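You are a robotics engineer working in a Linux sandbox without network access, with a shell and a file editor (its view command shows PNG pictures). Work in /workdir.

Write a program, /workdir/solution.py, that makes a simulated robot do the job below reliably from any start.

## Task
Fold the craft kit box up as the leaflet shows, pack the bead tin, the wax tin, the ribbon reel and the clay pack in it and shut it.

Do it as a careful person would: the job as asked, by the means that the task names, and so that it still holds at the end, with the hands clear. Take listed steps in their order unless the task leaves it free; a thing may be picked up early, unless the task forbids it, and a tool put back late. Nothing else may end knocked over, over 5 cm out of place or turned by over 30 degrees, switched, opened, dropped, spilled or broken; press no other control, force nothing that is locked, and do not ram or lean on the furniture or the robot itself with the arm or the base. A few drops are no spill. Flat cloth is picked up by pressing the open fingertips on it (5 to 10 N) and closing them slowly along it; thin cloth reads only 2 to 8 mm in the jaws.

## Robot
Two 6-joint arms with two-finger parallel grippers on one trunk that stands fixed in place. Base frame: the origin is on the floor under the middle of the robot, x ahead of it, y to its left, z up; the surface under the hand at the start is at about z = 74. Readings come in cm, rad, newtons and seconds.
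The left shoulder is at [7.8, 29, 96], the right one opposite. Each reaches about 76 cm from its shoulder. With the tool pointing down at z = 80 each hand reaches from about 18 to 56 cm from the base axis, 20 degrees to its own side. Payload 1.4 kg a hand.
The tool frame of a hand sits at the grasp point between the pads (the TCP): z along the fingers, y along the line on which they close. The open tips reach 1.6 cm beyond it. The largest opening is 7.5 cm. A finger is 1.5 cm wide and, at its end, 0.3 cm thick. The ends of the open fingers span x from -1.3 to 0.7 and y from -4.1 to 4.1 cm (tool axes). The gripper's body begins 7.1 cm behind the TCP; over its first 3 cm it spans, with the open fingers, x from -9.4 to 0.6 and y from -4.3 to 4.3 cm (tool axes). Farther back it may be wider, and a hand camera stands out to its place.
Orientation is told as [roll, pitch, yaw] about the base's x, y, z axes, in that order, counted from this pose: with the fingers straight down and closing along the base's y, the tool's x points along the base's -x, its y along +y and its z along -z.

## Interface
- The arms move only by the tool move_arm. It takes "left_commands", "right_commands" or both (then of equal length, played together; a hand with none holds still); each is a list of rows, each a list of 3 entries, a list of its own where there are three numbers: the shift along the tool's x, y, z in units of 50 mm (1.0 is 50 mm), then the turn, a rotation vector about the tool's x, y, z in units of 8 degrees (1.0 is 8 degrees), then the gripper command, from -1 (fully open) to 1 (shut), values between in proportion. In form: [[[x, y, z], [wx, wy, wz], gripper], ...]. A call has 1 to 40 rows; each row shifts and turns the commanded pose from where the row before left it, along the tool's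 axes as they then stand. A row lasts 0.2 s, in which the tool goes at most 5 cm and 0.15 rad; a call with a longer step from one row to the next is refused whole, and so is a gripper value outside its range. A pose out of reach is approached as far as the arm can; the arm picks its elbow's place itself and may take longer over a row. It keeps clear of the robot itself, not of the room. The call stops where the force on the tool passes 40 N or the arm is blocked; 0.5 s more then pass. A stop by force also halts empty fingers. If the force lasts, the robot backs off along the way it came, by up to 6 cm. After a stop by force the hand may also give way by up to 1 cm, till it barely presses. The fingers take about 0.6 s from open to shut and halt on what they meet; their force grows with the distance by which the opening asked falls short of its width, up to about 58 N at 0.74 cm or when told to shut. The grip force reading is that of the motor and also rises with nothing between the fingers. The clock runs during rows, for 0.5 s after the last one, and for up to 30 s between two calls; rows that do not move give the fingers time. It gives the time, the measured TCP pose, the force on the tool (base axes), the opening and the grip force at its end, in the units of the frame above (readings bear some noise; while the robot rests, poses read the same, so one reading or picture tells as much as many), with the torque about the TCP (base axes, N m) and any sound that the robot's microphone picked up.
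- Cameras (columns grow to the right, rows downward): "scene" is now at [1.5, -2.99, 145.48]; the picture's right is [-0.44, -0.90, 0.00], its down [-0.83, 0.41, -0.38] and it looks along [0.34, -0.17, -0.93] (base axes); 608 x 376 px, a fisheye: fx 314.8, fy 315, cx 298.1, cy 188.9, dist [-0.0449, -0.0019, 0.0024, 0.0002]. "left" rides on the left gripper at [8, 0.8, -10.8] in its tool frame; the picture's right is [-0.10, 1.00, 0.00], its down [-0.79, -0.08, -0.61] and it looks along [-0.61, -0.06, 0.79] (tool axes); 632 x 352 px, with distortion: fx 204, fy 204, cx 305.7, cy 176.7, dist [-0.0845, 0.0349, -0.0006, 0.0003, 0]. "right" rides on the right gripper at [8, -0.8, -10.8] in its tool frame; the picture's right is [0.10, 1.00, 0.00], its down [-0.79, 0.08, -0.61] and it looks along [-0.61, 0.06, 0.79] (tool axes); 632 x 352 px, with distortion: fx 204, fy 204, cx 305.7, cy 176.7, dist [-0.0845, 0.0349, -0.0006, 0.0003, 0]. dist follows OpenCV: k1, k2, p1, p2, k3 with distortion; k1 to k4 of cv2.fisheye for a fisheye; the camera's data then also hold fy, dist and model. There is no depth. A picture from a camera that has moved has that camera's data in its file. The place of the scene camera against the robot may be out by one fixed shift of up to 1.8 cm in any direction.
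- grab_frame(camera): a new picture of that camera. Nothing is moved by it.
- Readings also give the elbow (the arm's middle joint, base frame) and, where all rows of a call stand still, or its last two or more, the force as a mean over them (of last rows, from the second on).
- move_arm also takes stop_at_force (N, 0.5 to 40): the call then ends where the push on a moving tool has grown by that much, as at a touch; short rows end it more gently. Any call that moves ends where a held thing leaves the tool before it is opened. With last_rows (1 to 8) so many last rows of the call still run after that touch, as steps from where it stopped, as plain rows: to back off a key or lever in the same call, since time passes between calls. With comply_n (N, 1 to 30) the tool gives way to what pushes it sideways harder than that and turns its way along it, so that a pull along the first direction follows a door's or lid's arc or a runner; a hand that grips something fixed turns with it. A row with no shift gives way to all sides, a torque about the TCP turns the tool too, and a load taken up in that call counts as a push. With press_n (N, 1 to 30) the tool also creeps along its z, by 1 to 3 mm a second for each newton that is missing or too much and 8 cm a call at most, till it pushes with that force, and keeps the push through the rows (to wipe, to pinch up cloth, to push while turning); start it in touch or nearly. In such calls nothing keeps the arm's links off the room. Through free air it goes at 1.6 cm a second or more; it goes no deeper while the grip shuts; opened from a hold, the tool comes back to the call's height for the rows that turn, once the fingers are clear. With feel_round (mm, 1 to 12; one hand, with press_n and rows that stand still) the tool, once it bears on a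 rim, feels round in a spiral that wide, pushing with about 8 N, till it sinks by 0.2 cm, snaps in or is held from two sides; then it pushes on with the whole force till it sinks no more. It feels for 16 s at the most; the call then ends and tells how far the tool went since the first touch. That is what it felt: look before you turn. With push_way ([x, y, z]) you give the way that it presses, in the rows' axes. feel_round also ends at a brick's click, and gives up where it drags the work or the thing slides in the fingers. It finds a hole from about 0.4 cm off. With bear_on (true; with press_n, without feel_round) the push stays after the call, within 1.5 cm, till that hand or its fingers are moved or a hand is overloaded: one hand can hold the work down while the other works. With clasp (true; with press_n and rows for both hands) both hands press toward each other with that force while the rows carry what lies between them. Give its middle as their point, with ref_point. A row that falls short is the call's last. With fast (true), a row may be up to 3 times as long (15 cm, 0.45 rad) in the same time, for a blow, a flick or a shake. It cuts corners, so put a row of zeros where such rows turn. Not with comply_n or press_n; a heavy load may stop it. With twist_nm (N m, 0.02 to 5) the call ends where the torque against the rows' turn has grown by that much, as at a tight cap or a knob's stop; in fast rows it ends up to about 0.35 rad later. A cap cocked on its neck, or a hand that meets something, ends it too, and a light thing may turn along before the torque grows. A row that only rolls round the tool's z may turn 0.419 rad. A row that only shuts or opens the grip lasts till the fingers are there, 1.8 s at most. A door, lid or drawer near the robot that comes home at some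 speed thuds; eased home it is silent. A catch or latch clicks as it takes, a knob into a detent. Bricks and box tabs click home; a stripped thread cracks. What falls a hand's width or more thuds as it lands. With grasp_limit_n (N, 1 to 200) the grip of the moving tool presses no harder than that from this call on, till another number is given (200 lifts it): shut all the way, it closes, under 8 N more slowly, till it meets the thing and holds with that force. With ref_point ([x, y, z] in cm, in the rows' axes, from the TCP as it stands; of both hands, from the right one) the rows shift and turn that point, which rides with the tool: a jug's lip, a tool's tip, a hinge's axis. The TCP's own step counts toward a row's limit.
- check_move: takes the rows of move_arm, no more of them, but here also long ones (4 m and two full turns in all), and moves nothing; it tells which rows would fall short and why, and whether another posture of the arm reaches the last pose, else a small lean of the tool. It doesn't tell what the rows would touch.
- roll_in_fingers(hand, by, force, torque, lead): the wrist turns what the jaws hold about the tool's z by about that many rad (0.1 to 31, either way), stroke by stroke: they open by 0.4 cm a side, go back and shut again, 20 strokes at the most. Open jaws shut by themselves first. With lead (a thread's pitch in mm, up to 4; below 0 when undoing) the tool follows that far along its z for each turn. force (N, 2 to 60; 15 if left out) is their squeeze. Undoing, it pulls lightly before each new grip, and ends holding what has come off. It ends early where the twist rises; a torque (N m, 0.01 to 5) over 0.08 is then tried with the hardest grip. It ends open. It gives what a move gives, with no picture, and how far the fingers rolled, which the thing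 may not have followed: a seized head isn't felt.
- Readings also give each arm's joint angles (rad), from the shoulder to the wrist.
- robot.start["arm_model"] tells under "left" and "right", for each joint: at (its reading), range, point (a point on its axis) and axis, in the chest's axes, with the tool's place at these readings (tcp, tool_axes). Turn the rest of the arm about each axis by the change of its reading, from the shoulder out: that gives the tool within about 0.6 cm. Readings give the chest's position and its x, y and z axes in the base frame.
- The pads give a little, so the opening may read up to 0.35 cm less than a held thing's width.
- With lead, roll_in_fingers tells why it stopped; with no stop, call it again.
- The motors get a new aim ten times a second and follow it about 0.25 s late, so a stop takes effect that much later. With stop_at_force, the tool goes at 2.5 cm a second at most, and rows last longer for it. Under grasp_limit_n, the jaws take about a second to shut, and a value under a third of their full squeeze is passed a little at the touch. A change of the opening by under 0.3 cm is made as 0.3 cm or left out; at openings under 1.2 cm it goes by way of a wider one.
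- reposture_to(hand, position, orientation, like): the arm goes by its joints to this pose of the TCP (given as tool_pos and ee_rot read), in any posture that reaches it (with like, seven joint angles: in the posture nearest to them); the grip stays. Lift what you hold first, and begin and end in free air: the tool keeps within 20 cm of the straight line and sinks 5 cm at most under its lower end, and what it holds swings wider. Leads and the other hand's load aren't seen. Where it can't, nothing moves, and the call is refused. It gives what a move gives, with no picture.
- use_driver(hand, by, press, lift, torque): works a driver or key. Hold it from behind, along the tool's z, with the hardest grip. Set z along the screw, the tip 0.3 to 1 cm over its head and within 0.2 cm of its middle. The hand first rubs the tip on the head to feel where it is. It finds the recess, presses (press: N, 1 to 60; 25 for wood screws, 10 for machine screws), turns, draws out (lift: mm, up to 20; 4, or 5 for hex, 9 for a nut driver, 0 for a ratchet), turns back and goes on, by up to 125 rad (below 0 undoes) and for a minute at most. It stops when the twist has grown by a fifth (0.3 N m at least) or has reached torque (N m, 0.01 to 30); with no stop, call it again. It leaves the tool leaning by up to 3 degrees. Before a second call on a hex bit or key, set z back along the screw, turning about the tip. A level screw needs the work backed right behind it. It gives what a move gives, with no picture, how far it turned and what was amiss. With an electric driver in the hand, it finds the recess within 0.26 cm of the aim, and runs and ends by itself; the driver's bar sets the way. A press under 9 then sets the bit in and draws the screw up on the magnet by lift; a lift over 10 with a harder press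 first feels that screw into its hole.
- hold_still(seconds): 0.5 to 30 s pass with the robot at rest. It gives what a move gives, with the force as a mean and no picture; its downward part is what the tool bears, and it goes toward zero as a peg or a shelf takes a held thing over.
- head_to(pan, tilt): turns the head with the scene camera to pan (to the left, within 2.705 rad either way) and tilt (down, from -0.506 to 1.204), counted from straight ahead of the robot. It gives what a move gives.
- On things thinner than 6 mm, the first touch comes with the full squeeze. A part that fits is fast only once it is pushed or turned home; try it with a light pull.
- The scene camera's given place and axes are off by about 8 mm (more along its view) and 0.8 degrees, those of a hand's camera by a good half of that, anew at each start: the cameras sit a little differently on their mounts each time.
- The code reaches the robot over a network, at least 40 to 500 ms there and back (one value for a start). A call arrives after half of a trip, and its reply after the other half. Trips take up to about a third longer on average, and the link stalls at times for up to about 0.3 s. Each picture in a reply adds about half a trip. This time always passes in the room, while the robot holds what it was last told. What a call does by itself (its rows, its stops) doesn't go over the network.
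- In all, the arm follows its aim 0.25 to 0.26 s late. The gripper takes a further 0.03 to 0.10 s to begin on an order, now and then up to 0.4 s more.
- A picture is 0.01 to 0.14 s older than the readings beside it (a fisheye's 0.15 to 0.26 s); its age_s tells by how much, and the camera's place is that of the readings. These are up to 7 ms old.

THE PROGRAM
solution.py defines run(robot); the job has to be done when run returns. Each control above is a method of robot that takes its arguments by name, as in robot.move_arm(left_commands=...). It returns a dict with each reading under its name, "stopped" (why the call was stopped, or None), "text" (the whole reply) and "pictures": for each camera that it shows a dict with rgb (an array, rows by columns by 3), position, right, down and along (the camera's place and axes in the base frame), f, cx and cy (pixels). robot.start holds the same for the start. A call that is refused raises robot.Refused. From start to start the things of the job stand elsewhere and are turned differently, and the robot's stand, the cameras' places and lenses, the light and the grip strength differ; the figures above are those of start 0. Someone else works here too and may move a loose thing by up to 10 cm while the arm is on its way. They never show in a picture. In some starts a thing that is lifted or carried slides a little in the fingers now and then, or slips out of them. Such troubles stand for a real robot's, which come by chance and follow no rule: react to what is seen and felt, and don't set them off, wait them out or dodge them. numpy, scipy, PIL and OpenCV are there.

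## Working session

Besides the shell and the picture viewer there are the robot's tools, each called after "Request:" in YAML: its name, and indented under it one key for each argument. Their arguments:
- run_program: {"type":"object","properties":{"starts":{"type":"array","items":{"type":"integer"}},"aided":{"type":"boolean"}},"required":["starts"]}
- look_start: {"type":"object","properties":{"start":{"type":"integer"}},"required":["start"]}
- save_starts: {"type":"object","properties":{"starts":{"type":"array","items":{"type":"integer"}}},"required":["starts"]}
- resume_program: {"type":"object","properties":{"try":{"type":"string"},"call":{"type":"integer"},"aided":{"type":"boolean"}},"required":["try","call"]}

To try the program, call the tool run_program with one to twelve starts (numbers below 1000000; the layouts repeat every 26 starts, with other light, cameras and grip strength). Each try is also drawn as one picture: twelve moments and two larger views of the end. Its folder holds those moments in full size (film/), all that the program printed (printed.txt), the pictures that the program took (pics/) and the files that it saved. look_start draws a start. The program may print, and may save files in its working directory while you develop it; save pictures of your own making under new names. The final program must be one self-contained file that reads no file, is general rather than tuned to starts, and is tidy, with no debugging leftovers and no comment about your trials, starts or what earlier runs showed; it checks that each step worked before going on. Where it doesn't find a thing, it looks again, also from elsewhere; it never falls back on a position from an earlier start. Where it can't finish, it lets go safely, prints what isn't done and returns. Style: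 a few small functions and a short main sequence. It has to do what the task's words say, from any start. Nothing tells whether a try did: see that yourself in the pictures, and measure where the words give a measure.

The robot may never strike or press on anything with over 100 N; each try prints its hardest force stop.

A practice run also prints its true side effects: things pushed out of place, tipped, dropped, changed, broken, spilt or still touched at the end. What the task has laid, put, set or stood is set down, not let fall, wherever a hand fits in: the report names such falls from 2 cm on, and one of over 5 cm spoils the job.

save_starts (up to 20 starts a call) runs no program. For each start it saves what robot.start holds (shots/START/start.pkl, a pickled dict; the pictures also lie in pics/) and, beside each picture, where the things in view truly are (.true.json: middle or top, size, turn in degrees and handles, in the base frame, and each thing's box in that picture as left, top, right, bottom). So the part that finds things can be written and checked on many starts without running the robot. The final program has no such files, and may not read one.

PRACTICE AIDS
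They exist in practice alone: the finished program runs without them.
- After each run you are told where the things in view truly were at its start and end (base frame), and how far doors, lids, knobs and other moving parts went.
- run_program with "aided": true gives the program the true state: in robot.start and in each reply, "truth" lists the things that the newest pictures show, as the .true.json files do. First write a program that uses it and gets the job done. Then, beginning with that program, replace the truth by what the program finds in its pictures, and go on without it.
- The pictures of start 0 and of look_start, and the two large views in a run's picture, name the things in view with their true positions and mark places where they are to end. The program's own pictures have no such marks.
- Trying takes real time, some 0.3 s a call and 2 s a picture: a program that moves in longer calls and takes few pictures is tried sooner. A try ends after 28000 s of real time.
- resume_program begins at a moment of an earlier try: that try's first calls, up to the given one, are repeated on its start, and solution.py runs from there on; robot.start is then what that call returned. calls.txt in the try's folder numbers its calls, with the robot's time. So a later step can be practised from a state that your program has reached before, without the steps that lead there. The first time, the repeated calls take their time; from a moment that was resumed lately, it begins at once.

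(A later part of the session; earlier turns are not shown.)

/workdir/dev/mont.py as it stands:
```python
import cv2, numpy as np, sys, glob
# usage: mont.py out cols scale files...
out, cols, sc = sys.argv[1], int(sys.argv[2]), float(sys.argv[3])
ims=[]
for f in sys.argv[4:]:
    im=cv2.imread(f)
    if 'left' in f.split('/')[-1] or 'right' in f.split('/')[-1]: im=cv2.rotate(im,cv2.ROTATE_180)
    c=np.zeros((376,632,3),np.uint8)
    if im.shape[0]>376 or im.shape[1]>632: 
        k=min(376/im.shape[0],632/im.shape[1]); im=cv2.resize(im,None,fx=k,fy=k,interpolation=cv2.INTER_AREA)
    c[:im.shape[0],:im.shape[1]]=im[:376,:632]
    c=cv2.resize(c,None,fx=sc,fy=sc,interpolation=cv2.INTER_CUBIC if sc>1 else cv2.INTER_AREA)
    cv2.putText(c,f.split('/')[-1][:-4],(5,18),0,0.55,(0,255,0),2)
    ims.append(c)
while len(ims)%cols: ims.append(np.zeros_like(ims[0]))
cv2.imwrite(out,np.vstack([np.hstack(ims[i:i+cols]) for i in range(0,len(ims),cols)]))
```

```bash
cd /workdir; python3 dev/mont.py tmp/m.png 2 1.4 runs/070_start66/seek535s.jpg runs/070_start66/seek540s.jpg runs/070_start66/seek545s.jpg; ls runs/070_start66 | head -30; cat tmp/t5.py
```

```text
calls.txt
cp_back.pkl
cp_down.pkl
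cp_ears.pkl
cp_front.pkl
cp_pack.pkl
cp_shut.pkl
cp_sides.pkl
cp_tuck.pkl
film
film.png
log.txt
look000l.jpg
look000s.jpg
look001l.jpg
look002l.jpg
look002s.jpg
look003l.jpg
look004s.jpg
look005l.jpg
look006l.jpg
look006s.jpg
look007l.jpg
look008l.jpg
look008s.jpg
look009l.jpg
look010l.jpg
look010s.jpg
look011l.jpg
look012l.jpg
exec(open('/workdir/dev/vt.py').read())
import os
for d in sorted(glob.glob('/workdir/runs/06[69]_start*')):
    r = os.path.basename(d); S = shots(r); cp = pickle.load(open(d + '/cp_down.pkl', 'rb')) if os.path.exists(d + '/cp_down.pkl') else None
    if not cp: continue
    first = View(*cp['first']); tray = cp['room']['tray']; shift = np.zeros(3); out = []
    for s in S:
        if 'seek' in s and s['view'][0] == 'scene':
            e = s['errors'][CAMERAS['scene']]; v = View(*s['view']).correct(e); t0 = time.time()
            a, b = find_tray(first.correct(e), around(tray - shift, 9, 36)), find_tray(v, around(tray, 9, 36))
            if a is None or b is None: out.append('None%d%d' % (a is None, b is None)); continue
            tray, shift = b, (b - a) * (1, 1, 0); t = s['T']['supplies tray']
            out.append('%.1f,%.1f,%d(%.1f)' % (b[0] - t['centre'][0], b[1] - t['centre'][1], (b[2] - t['yaw'] + 45) % 90 - 45, np.linalg.norm(shift)))
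    print(r, *out[:7], '%.2fs' % (time.time() - t0))
```

View /workdir/tmp/m.png

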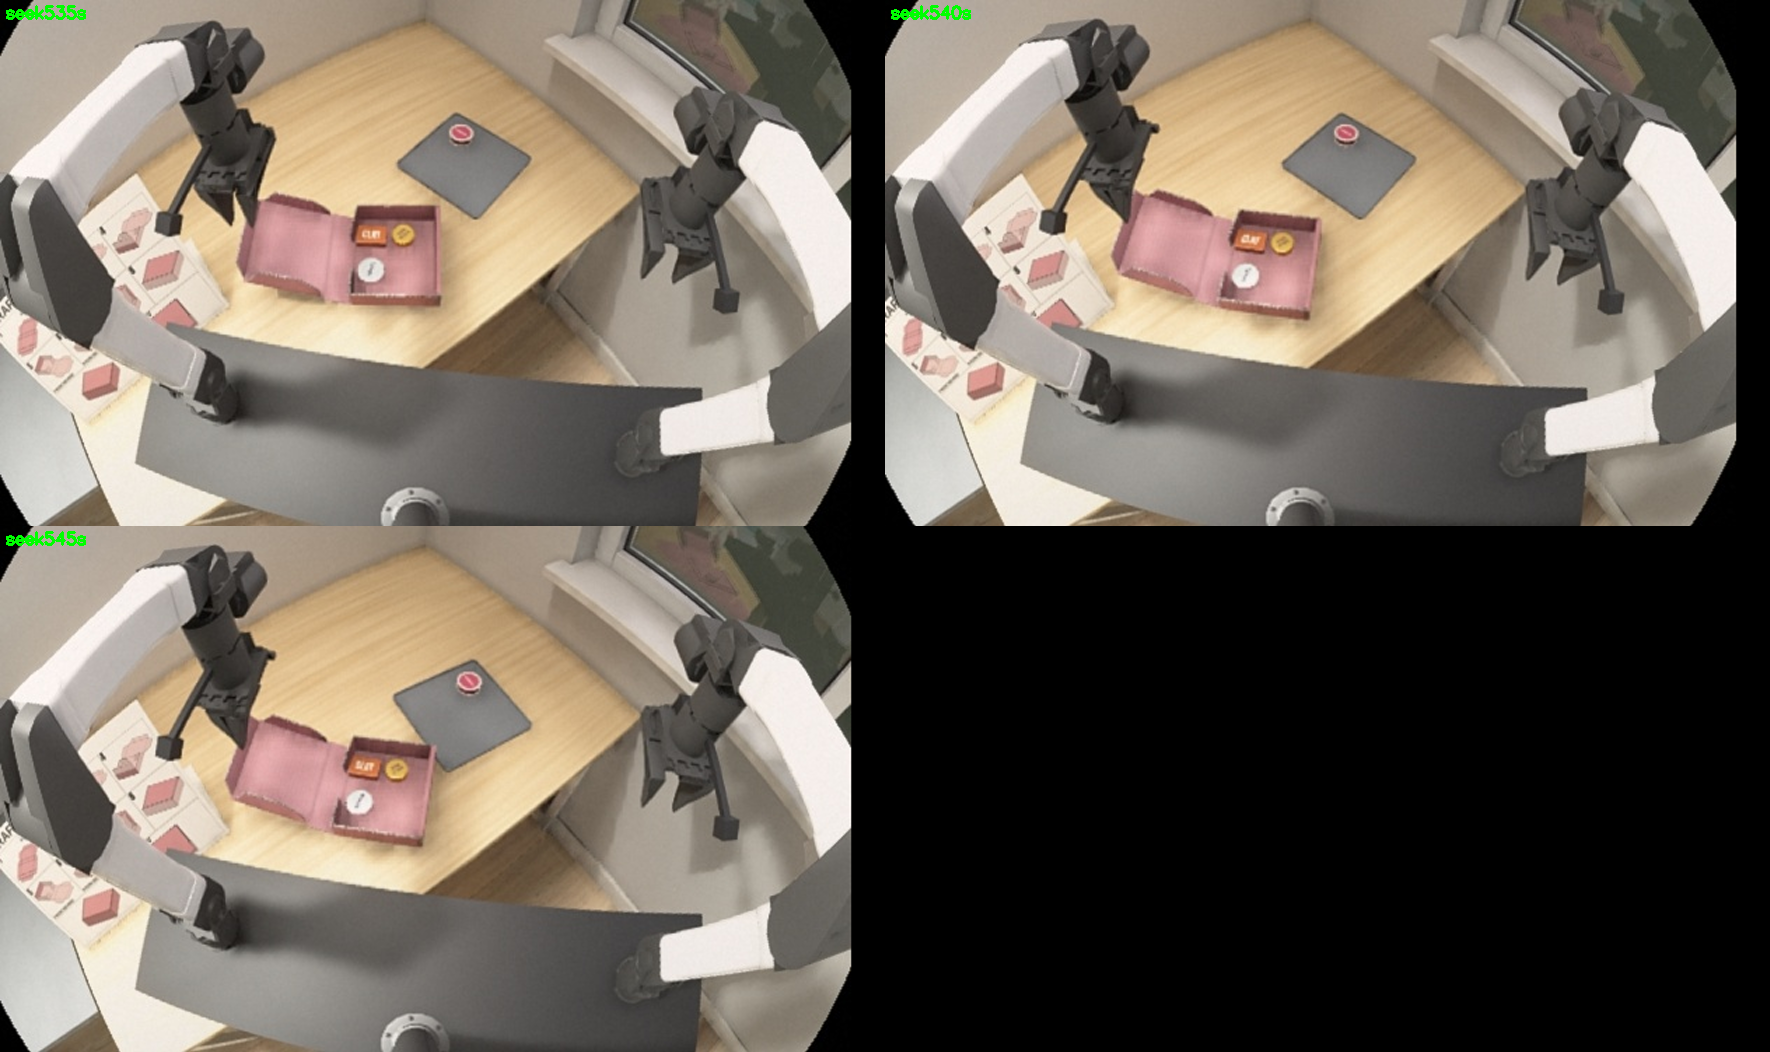

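```bash
cd /workdir; ls runs/070_start66/pics | tail -70 | tr '\n' ' '; sed -n 532,546p runs/070_start66/calls.txt | cut -c1-200; cat dev/p1_motion.py
```

```text
540_left.json 540_left.png 544_left.json 544_left.png 545_scene.json 545_scene.png 548_right.json 548_right.png 555_right.json 555_right.png 562_right.json 562_right.png 568_right.json 568_right.png 570_scene.json 570_scene.png 572_left.json 572_left.png 575_scene.json 575_scene.png 577_left.json 577_left.png 580_scene.json 580_scene.png 582_left.json 582_left.png 586_left.json 586_left.png 587_scene.json 587_scene.png 590_right.json 590_right.png 597_right.json 597_right.png 603_right.json 603_right.png 605_scene.json 605_scene.png 606_scene.json 606_scene.png 608_right.json 608_right.png 611_left.json 611_left.png 615_right.json 615_right.png 616_left.json 616_left.png 617_scene.json 617_scene.png 620_right.json 620_right.png 621_left.json 621_left.png 622_scene.json 622_scene.png 627_right.json 627_right.png 628_left.json 628_left.png 629_scene.json 629_scene.png 632_left.json 632_left.png 633_right.json 633_right.png 634_scene.json 634_scene.png 637_scene.json 637_scene.png 532 1114.8 s move_arm
533 1114.9 s grab_frame
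534 1120.0 s move_arm
535 1120.0 s grab_frame
536 1123.9 s move_arm
537 1123.9 s grab_frame
538 1131.0 s move_arm
539 1134.4 s move_arm
540 1134.4 s grab_frame
541 1138.9 s move_arm
542 1139.0 s grab_frame
543 1146.0 s move_arm
544 1149.4 s move_arm
545 1149.5 s grab_frame
546 1154.3 s move_arm
"""Folds the craft kit box as its leaflet shows, packs the four supplies in it and shuts it."""
from collections import Counter, namedtuple
from contextlib import contextmanager, suppress
from functools import lru_cache
from itertools import permutations, product

import cv2
import numpy as np
from scipy.optimize import least_squares
from scipy.spatial import ConvexHull
from scipy.spatial.transform import Rotation

TABLE = 74.0
DOWN = np.diag([-1.0, 1.0, -1.0])
TIP = np.array([-0.3, 0.0, 1.6])
WRIST = np.array([-4.4, 0.0, -16.63])
UPPER, FORE, LINK, BEND = 26.4, 25.225, 7.4, 0.2402
LOW = np.array([-2.5, -1.5, 0.45, -1.53, 0.05, -2.05])
HIGH = np.array([2.5, 2.03, 3.0, 1.53, 3.09, 2.05])
STIFFNESS = np.array([80.0, 80, 80, 10, 10, 10])
PLAY = np.radians([0.25, 1.15, 0.95, 0.9, 0.6, 0.9])
LEAD = 11.5
MOUNT = 17.5, 88.0
OPEN = 7.5
Z = np.array([0.0, 0.0, 1.0])

# A point of the tool (off) is to be at a place (at), turned as R, with this opening, pushing with this force.
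Way = namedtuple('Way', 'at R off width force')


class Failed(Exception):
    """A step could not be done."""


class Halted(Exception):
    """A move was stopped, or a hand did not get to where it should."""


class Slipped(Halted):
    """A move was stopped because the jaws lost what they bore on."""


# ---------------------------------------------------------------- the arms

def vec(*a):
    return np.array(a, float)


def unit(v):
    return v / (np.linalg.norm(v, axis=-1, keepdims=True) + 1e-9)


def turn(axis, degrees):
    """Rotation matrices about x (0), y (1) or z (2)."""
    a = np.radians(degrees)
    i, j = (axis + 1) % 3, (axis + 2) % 3
    R = np.zeros(np.shape(a) + (3, 3))
    R[..., axis, axis] = 1
    R[..., i, i] = R[..., j, j] = np.cos(a)
    R[..., j, i], R[..., i, j] = np.sin(a), -np.sin(a)
    return R


def apply(R, v):
    return np.einsum('...ij,...j->...i', R, v)


def inverse(side, p, R):
    """Joint angles for TCP poses; side is 1 for the left arm and -1 for the right one."""
    w = p + apply(R, WRIST) - vec(6, 30 * side, 96)
    heading = np.arctan2(w[..., 1], w[..., 0])
    M = turn(2, -np.degrees(heading)) @ R @ DOWN
    pitch = np.arctan2(M[..., 0, 2], M[..., 2, 2])
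    r = np.hypot(w[..., 0], w[..., 1]) - 2 + LINK * np.sin(pitch)
    z = w[..., 2] + LINK * np.cos(pitch)
    c = (r * r + z * z - UPPER ** 2 - FORE ** 2) / (2 * UPPER * FORE)
    elbow = np.arccos(np.clip(c, -1, 1))
    q2 = np.arctan2(r, z) - np.arctan2(FORE * np.sin(elbow), UPPER + FORE * np.cos(elbow))
    q3 = elbow + BEND - np.maximum(c - 1, 0)
    return np.stack([-side * heading, q2, q3, np.pi + pitch - q2 - q3,
                     np.pi / 2 - side * np.arcsin(np.clip(M[..., 1, 2], -1, 1)),
                     side * np.arctan2(M[..., 1, 0], M[..., 1, 1])], -1)


def forward(side, q):
    """TCP place and axes, and a point and the axis of each joint."""
    d = np.degrees(q)
    H = turn(2, -side * d[..., 0])
    A = H @ turn(1, d[..., 1])
    B = A @ turn(1, d[..., 2] - np.degrees(BEND))
    C = H @ turn(1, d[..., 1:4].sum(-1) - 180)
    R = C @ turn(0, side * (d[..., 4] - 90)) @ turn(2, side * d[..., 5]) @ DOWN
    shoulder = vec(6, 30 * side, 96) + 2 * H[..., 0]
    elbow = shoulder + UPPER * A[..., 2]
    knuckle = elbow + FORE * B[..., 2]
    wrist = knuckle - LINK * C[..., 2]
    points = np.stack([shoulder - 2 * H[..., 0], shoulder, elbow, knuckle, wrist, wrist], -2)
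    axes = np.stack([-side * H[..., 2], H[..., 1], H[..., 1], H[..., 1], side * C[..., 0], -side * R[..., 2]], -2)
    return wrist - apply(R, WRIST), R, points, axes


def loaded(side, at, R, off, force):
    """Joint angles of a pose, and the angles to aim at so that the soft arm pushes with a force there."""
    q = inverse(side, at - apply(R, off), R)
    _, _, points, axes = forward(side, q)
    torque = np.einsum('...ij,...j->...i', np.cross(axes, (at[..., None, :] - points) / 100), force)
    return q, q + torque / STIFFNESS


def slack(q):
    """How far the joints are from their ends, in rad."""
    return np.minimum(q - LOW, HIGH - q).min(-1)


def between(a, b, step, n=1):
    """Ways from a to b, a row apart."""
    spin = Rotation.from_matrix(a.R.T @ b.R).as_rotvec()
    span = max(np.linalg.norm(b.at - a.at), np.linalg.norm(spin) * 14, np.linalg.norm(b.force - a.force) / 4)
    n = max(n, int(np.ceil(span / step)))
    mix = lambda x, y, t: x + (y - x) * t
    return [Way(mix(a.at, b.at, t), a.R @ Rotation.from_rotvec(spin * t).as_matrix(), mix(a.off, b.off, t),
                a.width if b.width is None else mix(a.width, b.width, t), mix(a.force, b.force, t)) for t in np.arange(1, n + 1) / n]


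class Arm:
    """Turns wanted poses into rows, making up for the softness, the friction and the errors of the joints."""

    def __init__(self, rig, name):
        self.rig, self.name, self.side = rig, name, 1 if name == 'left' else -1
        self.offsets, self.shift, self.failures = np.zeros(6), np.zeros(3), []
        self.home = Way(vec(29, 28 * self.side, TABLE + 24), DOWN, TIP, OPEN, np.zeros(3))
        self.adopt(self.width())

    def read(self, what):
        return np.array(self.rig.reply[f'{self.name}_{what}'], float)

    def width(self):
        return float(self.read('gripper_width'))

    def reading(self):
        return self.read('tool_pos'), Rotation.from_euler('xyz', self.read('ee_rot')).as_matrix() @ DOWN

    def joints(self):
        return inverse(self.side, *self.reading()) + self.offsets

    def pose(self):
        p, R = forward(self.side, self.joints())[:2]
        return p + self.shift, R

    def point(self, off=TIP):
        p, R = self.pose()
        return p + R @ off

    def miss(self):
        return self.way.at - self.point(self.way.off)

    def balls(self):
        """The arm's balls where it is and where it is aimed."""
        return arm_balls(self.side, np.array([self.joints(), inverse(self.side, *self.aim) + self.offsets]), self.width()) + self.shift

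    def solve(self, way):
        return inverse(self.side, way.at - self.shift - way.R @ way.off, way.R)

    def path(self, ways, step=0.1):
        """Joint angles that lead from the first of these ways through the others."""
        q = np.clip([self.solve(way) for way in ways], LOW + 0.02, HIGH - 0.02)
        return np.vstack([np.linspace(a, b, int(np.abs(b - a).max() / step) + 2)[1:] for a, b in zip(q, q[1:])])

    def ways(self, q, like):
        return [like._replace(at=p + self.shift + R @ like.off, R=R) for p, R in zip(*forward(self.side, q)[:2])]

    def distrust(self, q):
        """The cost of runs of joint angles that come near to postures in which work has failed."""
        return sum(10 * np.exp(-np.sum((q - failure)[..., 1:] ** 2, -1) / 0.06).max(-1) for failure in self.failures)

    def adopt(self, width):
        """Takes the pose that the arm has for the one that is wanted."""
        self.aim, self.q, self.play = self.reading(), self.joints(), np.zeros(6)
        self.way = Way(self.point(), self.pose()[1], TIP, width, np.zeros(3))

    def anchor(self):
        """Makes the commanded pose a known one again."""
        before = self.aim, self.q, self.play, self.way
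        self.adopt(self.way.width)
        try:
            self.rig.call('reposture_to', hand=self.name, position=self.read('tool_pos').tolist(), orientation=self.read('ee_rot').tolist())
        except self.rig.robot.Refused:
            self.aim, self.q, self.play, self.way = before

    def here(self, goal):
        """The present way, told for the same point of the tool as the goal."""
        return self.way._replace(at=self.way.at + self.way.R @ (goal.off - self.way.off), off=goal.off)

    def rows(self, goal, step, n=1):
        rows = []
        for way in between(self.here(goal), goal, step, n):
            q, aim = loaded(self.side, way.at - self.shift, way.R, way.off, way.force)
            aim = q + (aim - q) * LEAD / max(LEAD, np.linalg.norm(np.diff(forward(self.side, np.array([q, aim]))[0], axis=0)))
            self.play = np.clip(self.play + (q - self.q) / 0.008, -1, 1)
            self.q, self.way = q, way
            rows += self.reach(*forward(self.side, np.clip(aim + PLAY * self.play - self.offsets, LOW, HIGH))[:2], way.width)
        return rows

    def reach(self, p, R, width):
        p0, R0 = self.aim
        spin = Rotation.from_matrix(R0.T @ R).as_rotvec()
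        n = int(max(np.linalg.norm(p - p0) / 4.9, np.linalg.norm(spin) / 0.147)) + 1
        self.aim = p, R
        return [[((R0 @ Rotation.from_rotvec(spin * i / n).as_matrix()).T @ (p - p0) / n / 5).tolist(),
                 (spin / n / np.radians(8)).tolist(), float(np.clip(1 - 2 * width / OPEN, -1, 1))] for i in range(n)]

    def go(self, *ways, **options):
        self.rig.play({self: ways}, **options)

    def insist(self, most=12):
        """Pushes harder till the tool is at its place."""
        _, _, points, axes = forward(self.side, self.q)
        J = np.cross(axes, (self.way.at - points) / 100)
        for _ in range(3):
            if np.linalg.norm(self.miss()) > 0.5:
                force = self.way.force + np.linalg.solve(100 * J.T @ (J / STIFFNESS[:, None]) + 0.1 * np.eye(3), self.miss())
                self.go(self.way._replace(force=force * min(1, most / np.linalg.norm(force))))

    def descend(self, goal):
        """Goes down to a way, making up for what the hand is off a little above it; tells how far over the way it has stopped."""
        slope = self.here(goal).at - goal.at
        above = lambda height, miss: goal._replace(at=goal.at + slope * height / slope[2] + miss, force=np.zeros(3))
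        self.go(above(2.6, 0), step=1.3)
        miss = self.miss()
        self.go(above(1.9, miss), above(1, miss), goal._replace(at=goal.at + miss), step=0.6)
        return (self.point(goal.off) - goal.at)[2]

    def grip(self, width, limit=200, still=1):
        self.go(self.way._replace(width=width), step=9, still=still, grasp_limit_n=limit)


class Rig:
    def __init__(self, robot):
        self.robot, self.reply, self.clicks = robot, robot.start, 0
        self.arms = self.left, self.right = Arm(self, 'left'), Arm(self, 'right')

    def call(self, control, **arguments):
        """A stop takes the aims of both arms back to where they are."""
        self.reply = getattr(self.robot, control)(**arguments)
        for arm in self.arms * bool(self.reply['stopped']):
            arm.aim = arm.reading()
        self.clicks += self.reply['text'].lower().count('click')
        return self.reply

    def other(self, arm):
        return self.right if arm is self.left else self.left

    def play(self, moves, step=1.0, still=0, **options):
        """Plays the arms' lists of ways side by side, way for way."""
        rows = {arm: [] for arm in moves}
        rest = lambda part, n: [[[0, 0, 0], [0, 0, 0], part[-1][2]]] * n
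        for ways in zip(*moves.values()):
            n = max(len(between(arm.here(way), way, step)) for arm, way in zip(moves, ways))
            for arm, way in zip(moves, ways):
                rows[arm] += arm.rows(way, step, n)
            length = max(map(len, rows.values()))
            for part in rows.values():
                part += rest(part, length - len(part))
        for i in range(0, length + still, 40):
            commands = {arm.name + '_commands': (part + rest(part, still))[i:i + 40] for arm, part in rows.items()}
            reply = self.call('move_arm', **commands, **options)
            if reply['stopped'] or 'out of reach' in reply['text']:
                for arm in moves:
                    arm.adopt(arm.way.width)
                    if not reply['stopped']:
                        arm.anchor()
                why = reply['stopped'] or 'a pose is out of reach'
                raise Slipped(why) if 'left the tool' in why else Halted(why)
        if any(np.linalg.norm(arm.miss()) > 4.2 for arm in moves):
            raise Halted('a hand has strayed')

    def picture(self, camera):
        return self.robot.grab_frame(camera=camera)['pictures'][camera]
```

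```bash
cd /workdir; ls runs/070_start66/pics | grep png | tail -45 | head -14 | tr '\n' ' '; python3 dev/mont.py tmp/m.png 2 1.4 runs/070_start66/pics/5[34]?_left.png; cat shots/14/pics/*scene.true.json 2>/dev/null | python3 -c "
import json,sys
d=json.load(sys.stdin)
for t in (d if isinstance(d,list) else d.get('things',d)): print(str(t)[:300])" | grep -i tray
```

```text
503_scene.png 504_scene.png 506_left.png 513_left.png 519_left.png 521_scene.png 523_left.png 530_left.png 536_left.png 538_scene.png 540_left.png 544_left.png 545_scene.png 548_right.png 
```

View /workdir/tmp/m.png

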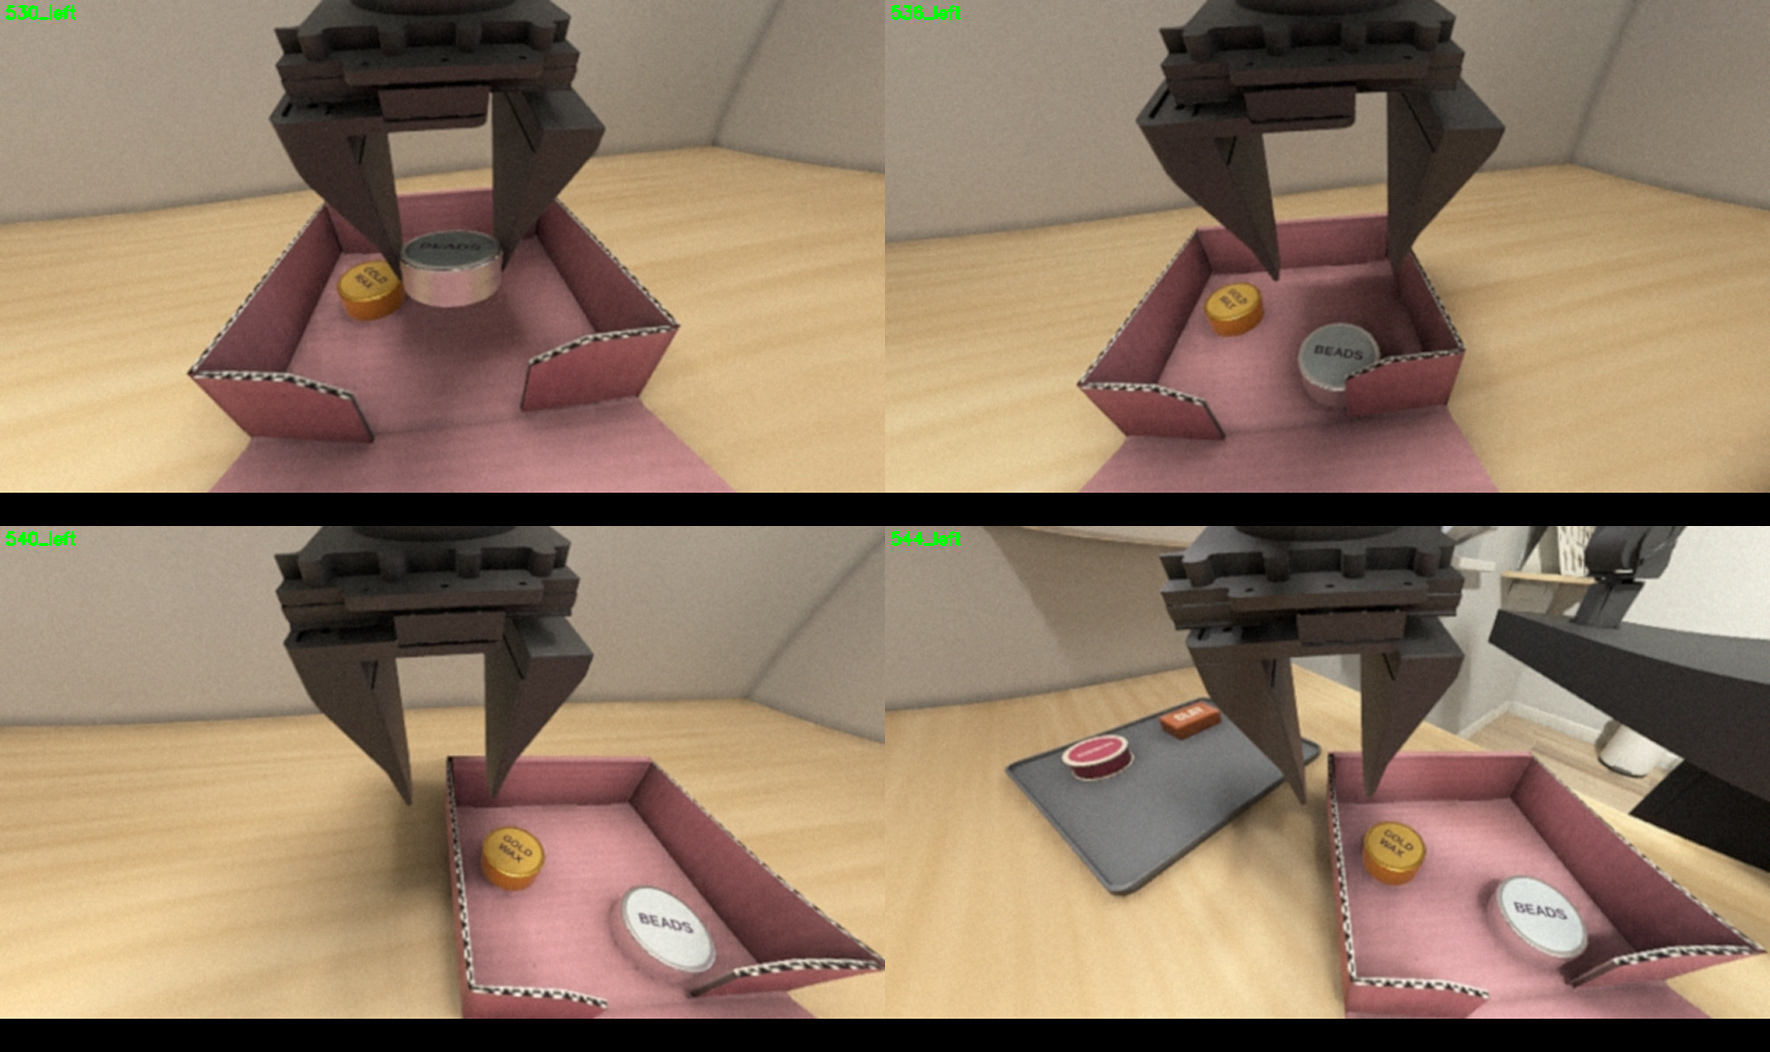

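```bash
cd /workdir; python3 dev/mont.py tmp/m.png 2 1.4 runs/070_start66/pics/57[27]_left.png runs/070_start66/pics/582_left.png runs/070_start66/pics/590_right.png; python3 - <<'E'
import json,glob
f=glob.glob('/workdir/shots/14/**/*scene.true.json',recursive=True)
d=json.load(open(f[0]))
print(type(d)); print([ {k:v for k,v in t.items() if k!='box'} for t in (d if isinstance(d,list) else d['things']) if 'tray' in t.get('name','')])
E
```

```text
<class 'dict'>
[]
```

View /workdir/tmp/m.png

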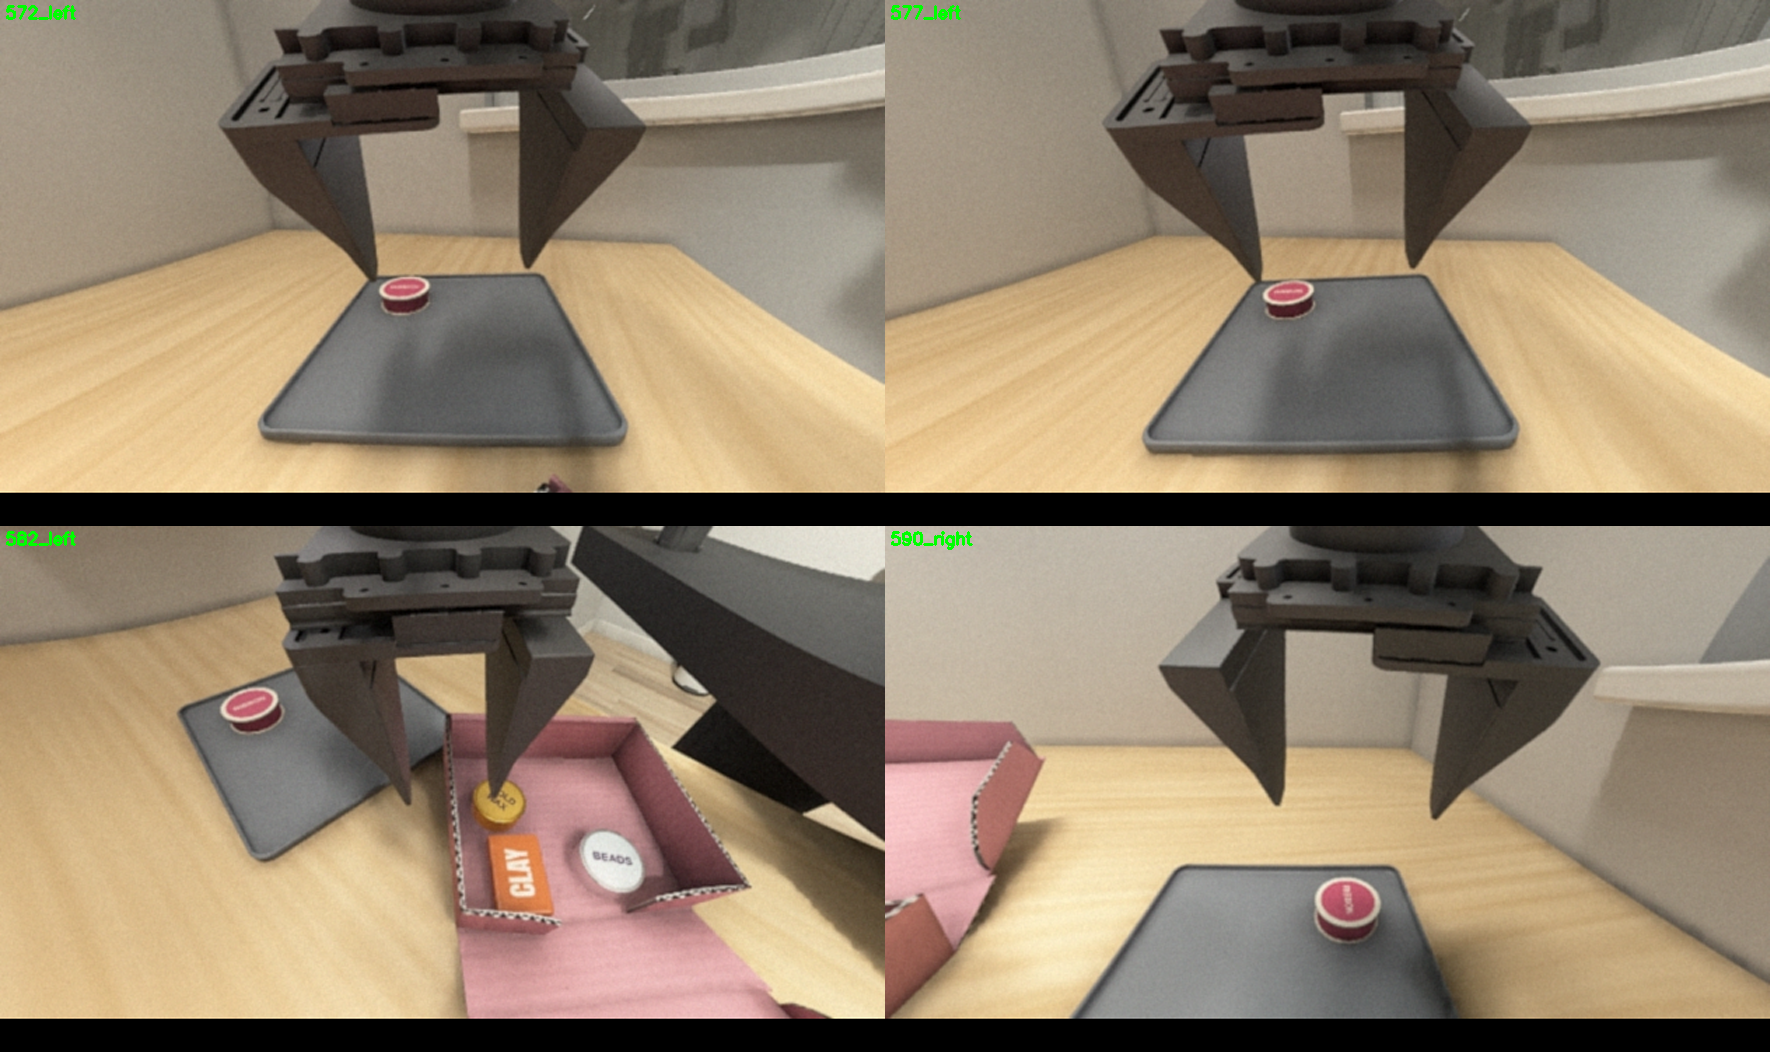

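```bash
cd /workdir; grep -E "draw c" runs/06[3-9]*/log.txt runs/070*/log.txt | cut -c1-150; python3 - <<'E'
import json,numpy as np
for n in (572,577):
    d=json.load(open(f'/workdir/runs/070_start66/pics/{n}_left.json')); print(n,d['position'],d['along'], np.degrees(np.arcsin(-d['along'][2])))
E
grep -n "HAND =" -A6 dev/p2_model.py; grep -n "def distance" -B1 -A12 dev/p2_model.py; grep -n "def rim" -A6 dev/p2_model.py; grep -n "draw" dev/devlib.py dev/mock.py
```

```text
runs/063_start14/log.txt: draw c572 [58.1  0.1 59.6] [-2.7  3.  -0. ] true 61.8,-1.2,74.5 y57
runs/063_start14/log.txt: draw c578 [58.3  0.6 56.8] [-2.9  2.8 -0. ] true 61.8,-1.2,74.5 y57
runs/063_start14/log.txt: draw c584 [58.5 -0.2 47.2] [-3.   2.7 -0. ] true 58.1,1.5,74.5 y55
runs/063_start20/log.txt: draw c498 [60.5  0.6 70.9] [-3.6  1.7 -0. ] true 61.0,1.1,74.5 y161
runs/064_start20/log.txt: draw c486 [62.8 -0.9 74.2] [-3.7  1.6 -0. ] true 61.9,0.2,74.5 y161
runs/064_start20/log.txt: draw c492 [61.  -0.3 71.4] [-3.7  1.5 -0. ] true 60.7,0.7,74.5 y160
runs/064_start20/log.txt: draw c495 [61.  -0.3 71.4] [-3.7  1.5 -0. ] true 60.7,0.7,74.5 y160
runs/064_start20/log.txt: draw c497 [61.1 -0.3 72.6] [-3.7  1.5 -0. ] true 60.7,0.7,74.5 y160
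runs/064_start32/log.txt: draw c498 [57.5 -3.9 25.3] [-3.7 -1.6 -0. ] true 60.1,-1.3,74.5 y117
runs/065_start40/log.txt: draw c581 [57.2 -4.3 58.5] [-3.2 -2.4  0. ] true 58.1,-2.7,74.5 y64
runs/065_start41/log.txt: draw c585 [58.  -6.  46.1] [-3.4 -2.2  0. ] true 58.6,-6.9,74.5 y136
runs/065_start41/log.txt: draw c588 [57.7 -6.4 47.2] [-3.5 -1.4  0. ] true 58.6,-6.9,74.5 y136
runs/065_start41/log.txt: draw c590 [57.7 -6.4 47.2] [-3.5 -1.4  0. ] true 58.6,-6.9,74.5 y136
runs/065_start41/log.txt: draw c592 [57.7 -6.4 47.2] [-3.5 -1.4  0. ] true 58.6,-6.9,74.5 y136
runs/066_start41/log.txt: draw c527 [57.1 -5.4 47.8] [-3.7 -1.5  0. ] true 58.3,-7.3,74.5 y135
runs/066_start46/log.txt: draw c508 [63.3 -0.8 73.7] [-3.7  1.6  0. ] true 63.7,-0.2,74.5 y164
runs/066_start46/log.txt: draw c514 [63.2 -1.  74.2] [-3.6  1.8  0. ] true 63.0,0.2,74.5 y164
runs/066_start46/log.txt: draw c520 [61.7  0.4 77.6] [-3.6  1.7  0. ] true 60.9,0.9,74.5 y161
runs/066_start46/log.txt: draw c523 [60.1  0.2 71.4] [-4.5  2.  -0. ] true 60.9,0.9,74.5 y161
runs/069_start5006/log.txt: draw c502 [58.8  0.5 57.9] [-3.7  1.6  0. ] true 59.1,0.5,74.5 y58
runs/069_start5012/log.txt: draw c491 [61.  -0.4 75.4] [-3.6  1.7  0. ] true 61.7,0.3,74.5 y160
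runs/069_start5012/log.txt: draw c497 [60.9  0.1 74.2] [-3.7  1.6  0. ] true 60.9,0.6,74.5 y160
runs/069_start5012/log.txt: draw c500 [60.5 -0.4 66.9] [-3.8  1.3 -0. ] true 60.9,0.6,74.5 y160
runs/070_start53/log.txt: draw c488 [55.2 -2.4 39.4] [-3.5 -1.8 -0. ] true 57.8,-1.2,74.5 y36
runs/070_start58/log.txt: draw c525 [57.4 -3.1 30.9] [-3.7 -1.6  0. ] true 57.2,-3.0,74.5 y117
runs/070_start66/log.txt: draw c538 [57.8  1.3 59.6] [-3.4  2.1 -0. ] true 62.6,-1.3,74.5 y58
runs/070_start66/log.txt: draw c543 [58.2  1.1 57.9] [-3.5  2.  -0. ] true 56.3,-1.1,74.5 y39
runs/070_start67/log.txt: draw c852 [57.9 -6.5 50.1] [-3.6 -1.7  0. ] true 59.5,-6.5,74.5 y138
runs/070_start67/log.txt: draw c857 [57.6 -5.9 52.3] [-3.7 -1.6  0. ] true 58.1,-6.8,74.5 y141
runs/070_start72/log.txt: draw c471 [61.2 -0.4 72.6] [-3.7  1.4  0. ] true 61.9,0.3,74.5 y162
runs/070_start72/log.txt: draw c476 [61.1  0.4 74.8] [-3.5  1.9  0. ] true 61.1,0.6,74.5 y162
runs/070_start72/log.txt: draw c478 [60.9 -0.2 72. ] [-3.7  1.1  0. ] true 61.1,0.6,74.5 y162
572 [43.52, 7.59, 89.25] [0.8496, -0.4415, -0.2885] 16.768174504539722
577 [43.83, 7.63, 89.34] [0.8458, -0.454, -0.2802] 16.272141691809995
131:HAND = np.array([(x, y, -7, 1.9, 0) for x in (-7.5, -4.4, -1.3) for y in (-2.5, 0, 2.5)]
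132-                + [(-4.4, 0, z, 3.2, 0) for z in (-11, -14, -17)] + [(x, 0, -12, r, 0) for x, r in ((1, 1.6), (4, 1.8), (8.7, 2.9))]
133-                + [(x, s * r, z, r, s) for s in (-1, 1) for x, z, r in (
134-                    (-0.2, 0.9, 0.4), (-0.2, -1, 0.55), (-1.9, -1, 0.55), (-0.5, -3.3, 1), (-3.4, -3.3, 1), (-1, -5, 1.4), (-5.5, -5, 1.4))])
135-FINGER_BALL = 15
136-RADII = np.concatenate([HAND[:, 3], (3.7, 4.5, 4.7, 3.7, 3.5, 3.3, 5, 6.3, 5.8, 4.5)])
137-
109-
110:    def distance(self, points, panels=PANELS):
111-        """How far points are from the nearest of these panels."""
112-        points, least = self.local(points), np.inf
113-        for panel in panels:
114-            R, t = self.frame(panel)
115-            outline = np.pad(PANELS[panel][3], ((0, 0), (0, 1)))
116-            p = (points - t) @ R
117-            least = np.minimum(least, np.linalg.norm(p - np.clip(p, outline.min(0), outline.max(0)), axis=-1))
118-        return least - CARD / 2
119-
120-    def way(self, at, R, width=None, force=(0, 0, 0), off=TIP):
121-        """A way given in the box's axes."""
122-        return Way(self.world(at), self.R @ R @ DOWN, off, width, self.R @ vec(*force))
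104:    def rim(self):
105-        """Points along the edges of all panels, in the base frame."""
106-        R, t = self.frames()
107-        points, _, panel = (part[::SPARSE] for part in EDGES)
108-        return apply(R[panel], points) + t[panel]
109-
110-    def distance(self, points, panels=PANELS):
dev/devlib.py:40:    for v in views: cv2.imwrite('look%03d%s.jpg' % (n, v.camera[0]), draw(s.box, v, 1))
dev/devlib.py:68:_withdraw = Job.withdraw
dev/devlib.py:69:def dev_withdraw(s):
dev/devlib.py:70:    import sys; say('   HALTED c%d' % G.n, str(sys.exc_info()[1])[:20]); _withdraw(s)
dev/devlib.py:71:Job.withdraw = dev_withdraw
dev/mock.py:64:_dt = Packer.draw_tray
dev/mock.py:65:def dt(s, spot): s.job.notes.append('DRAW'); s.rig.robot.tag = 'draw'; _dt(s, spot)
dev/mock.py:66:Packer.draw_tray = dt
```

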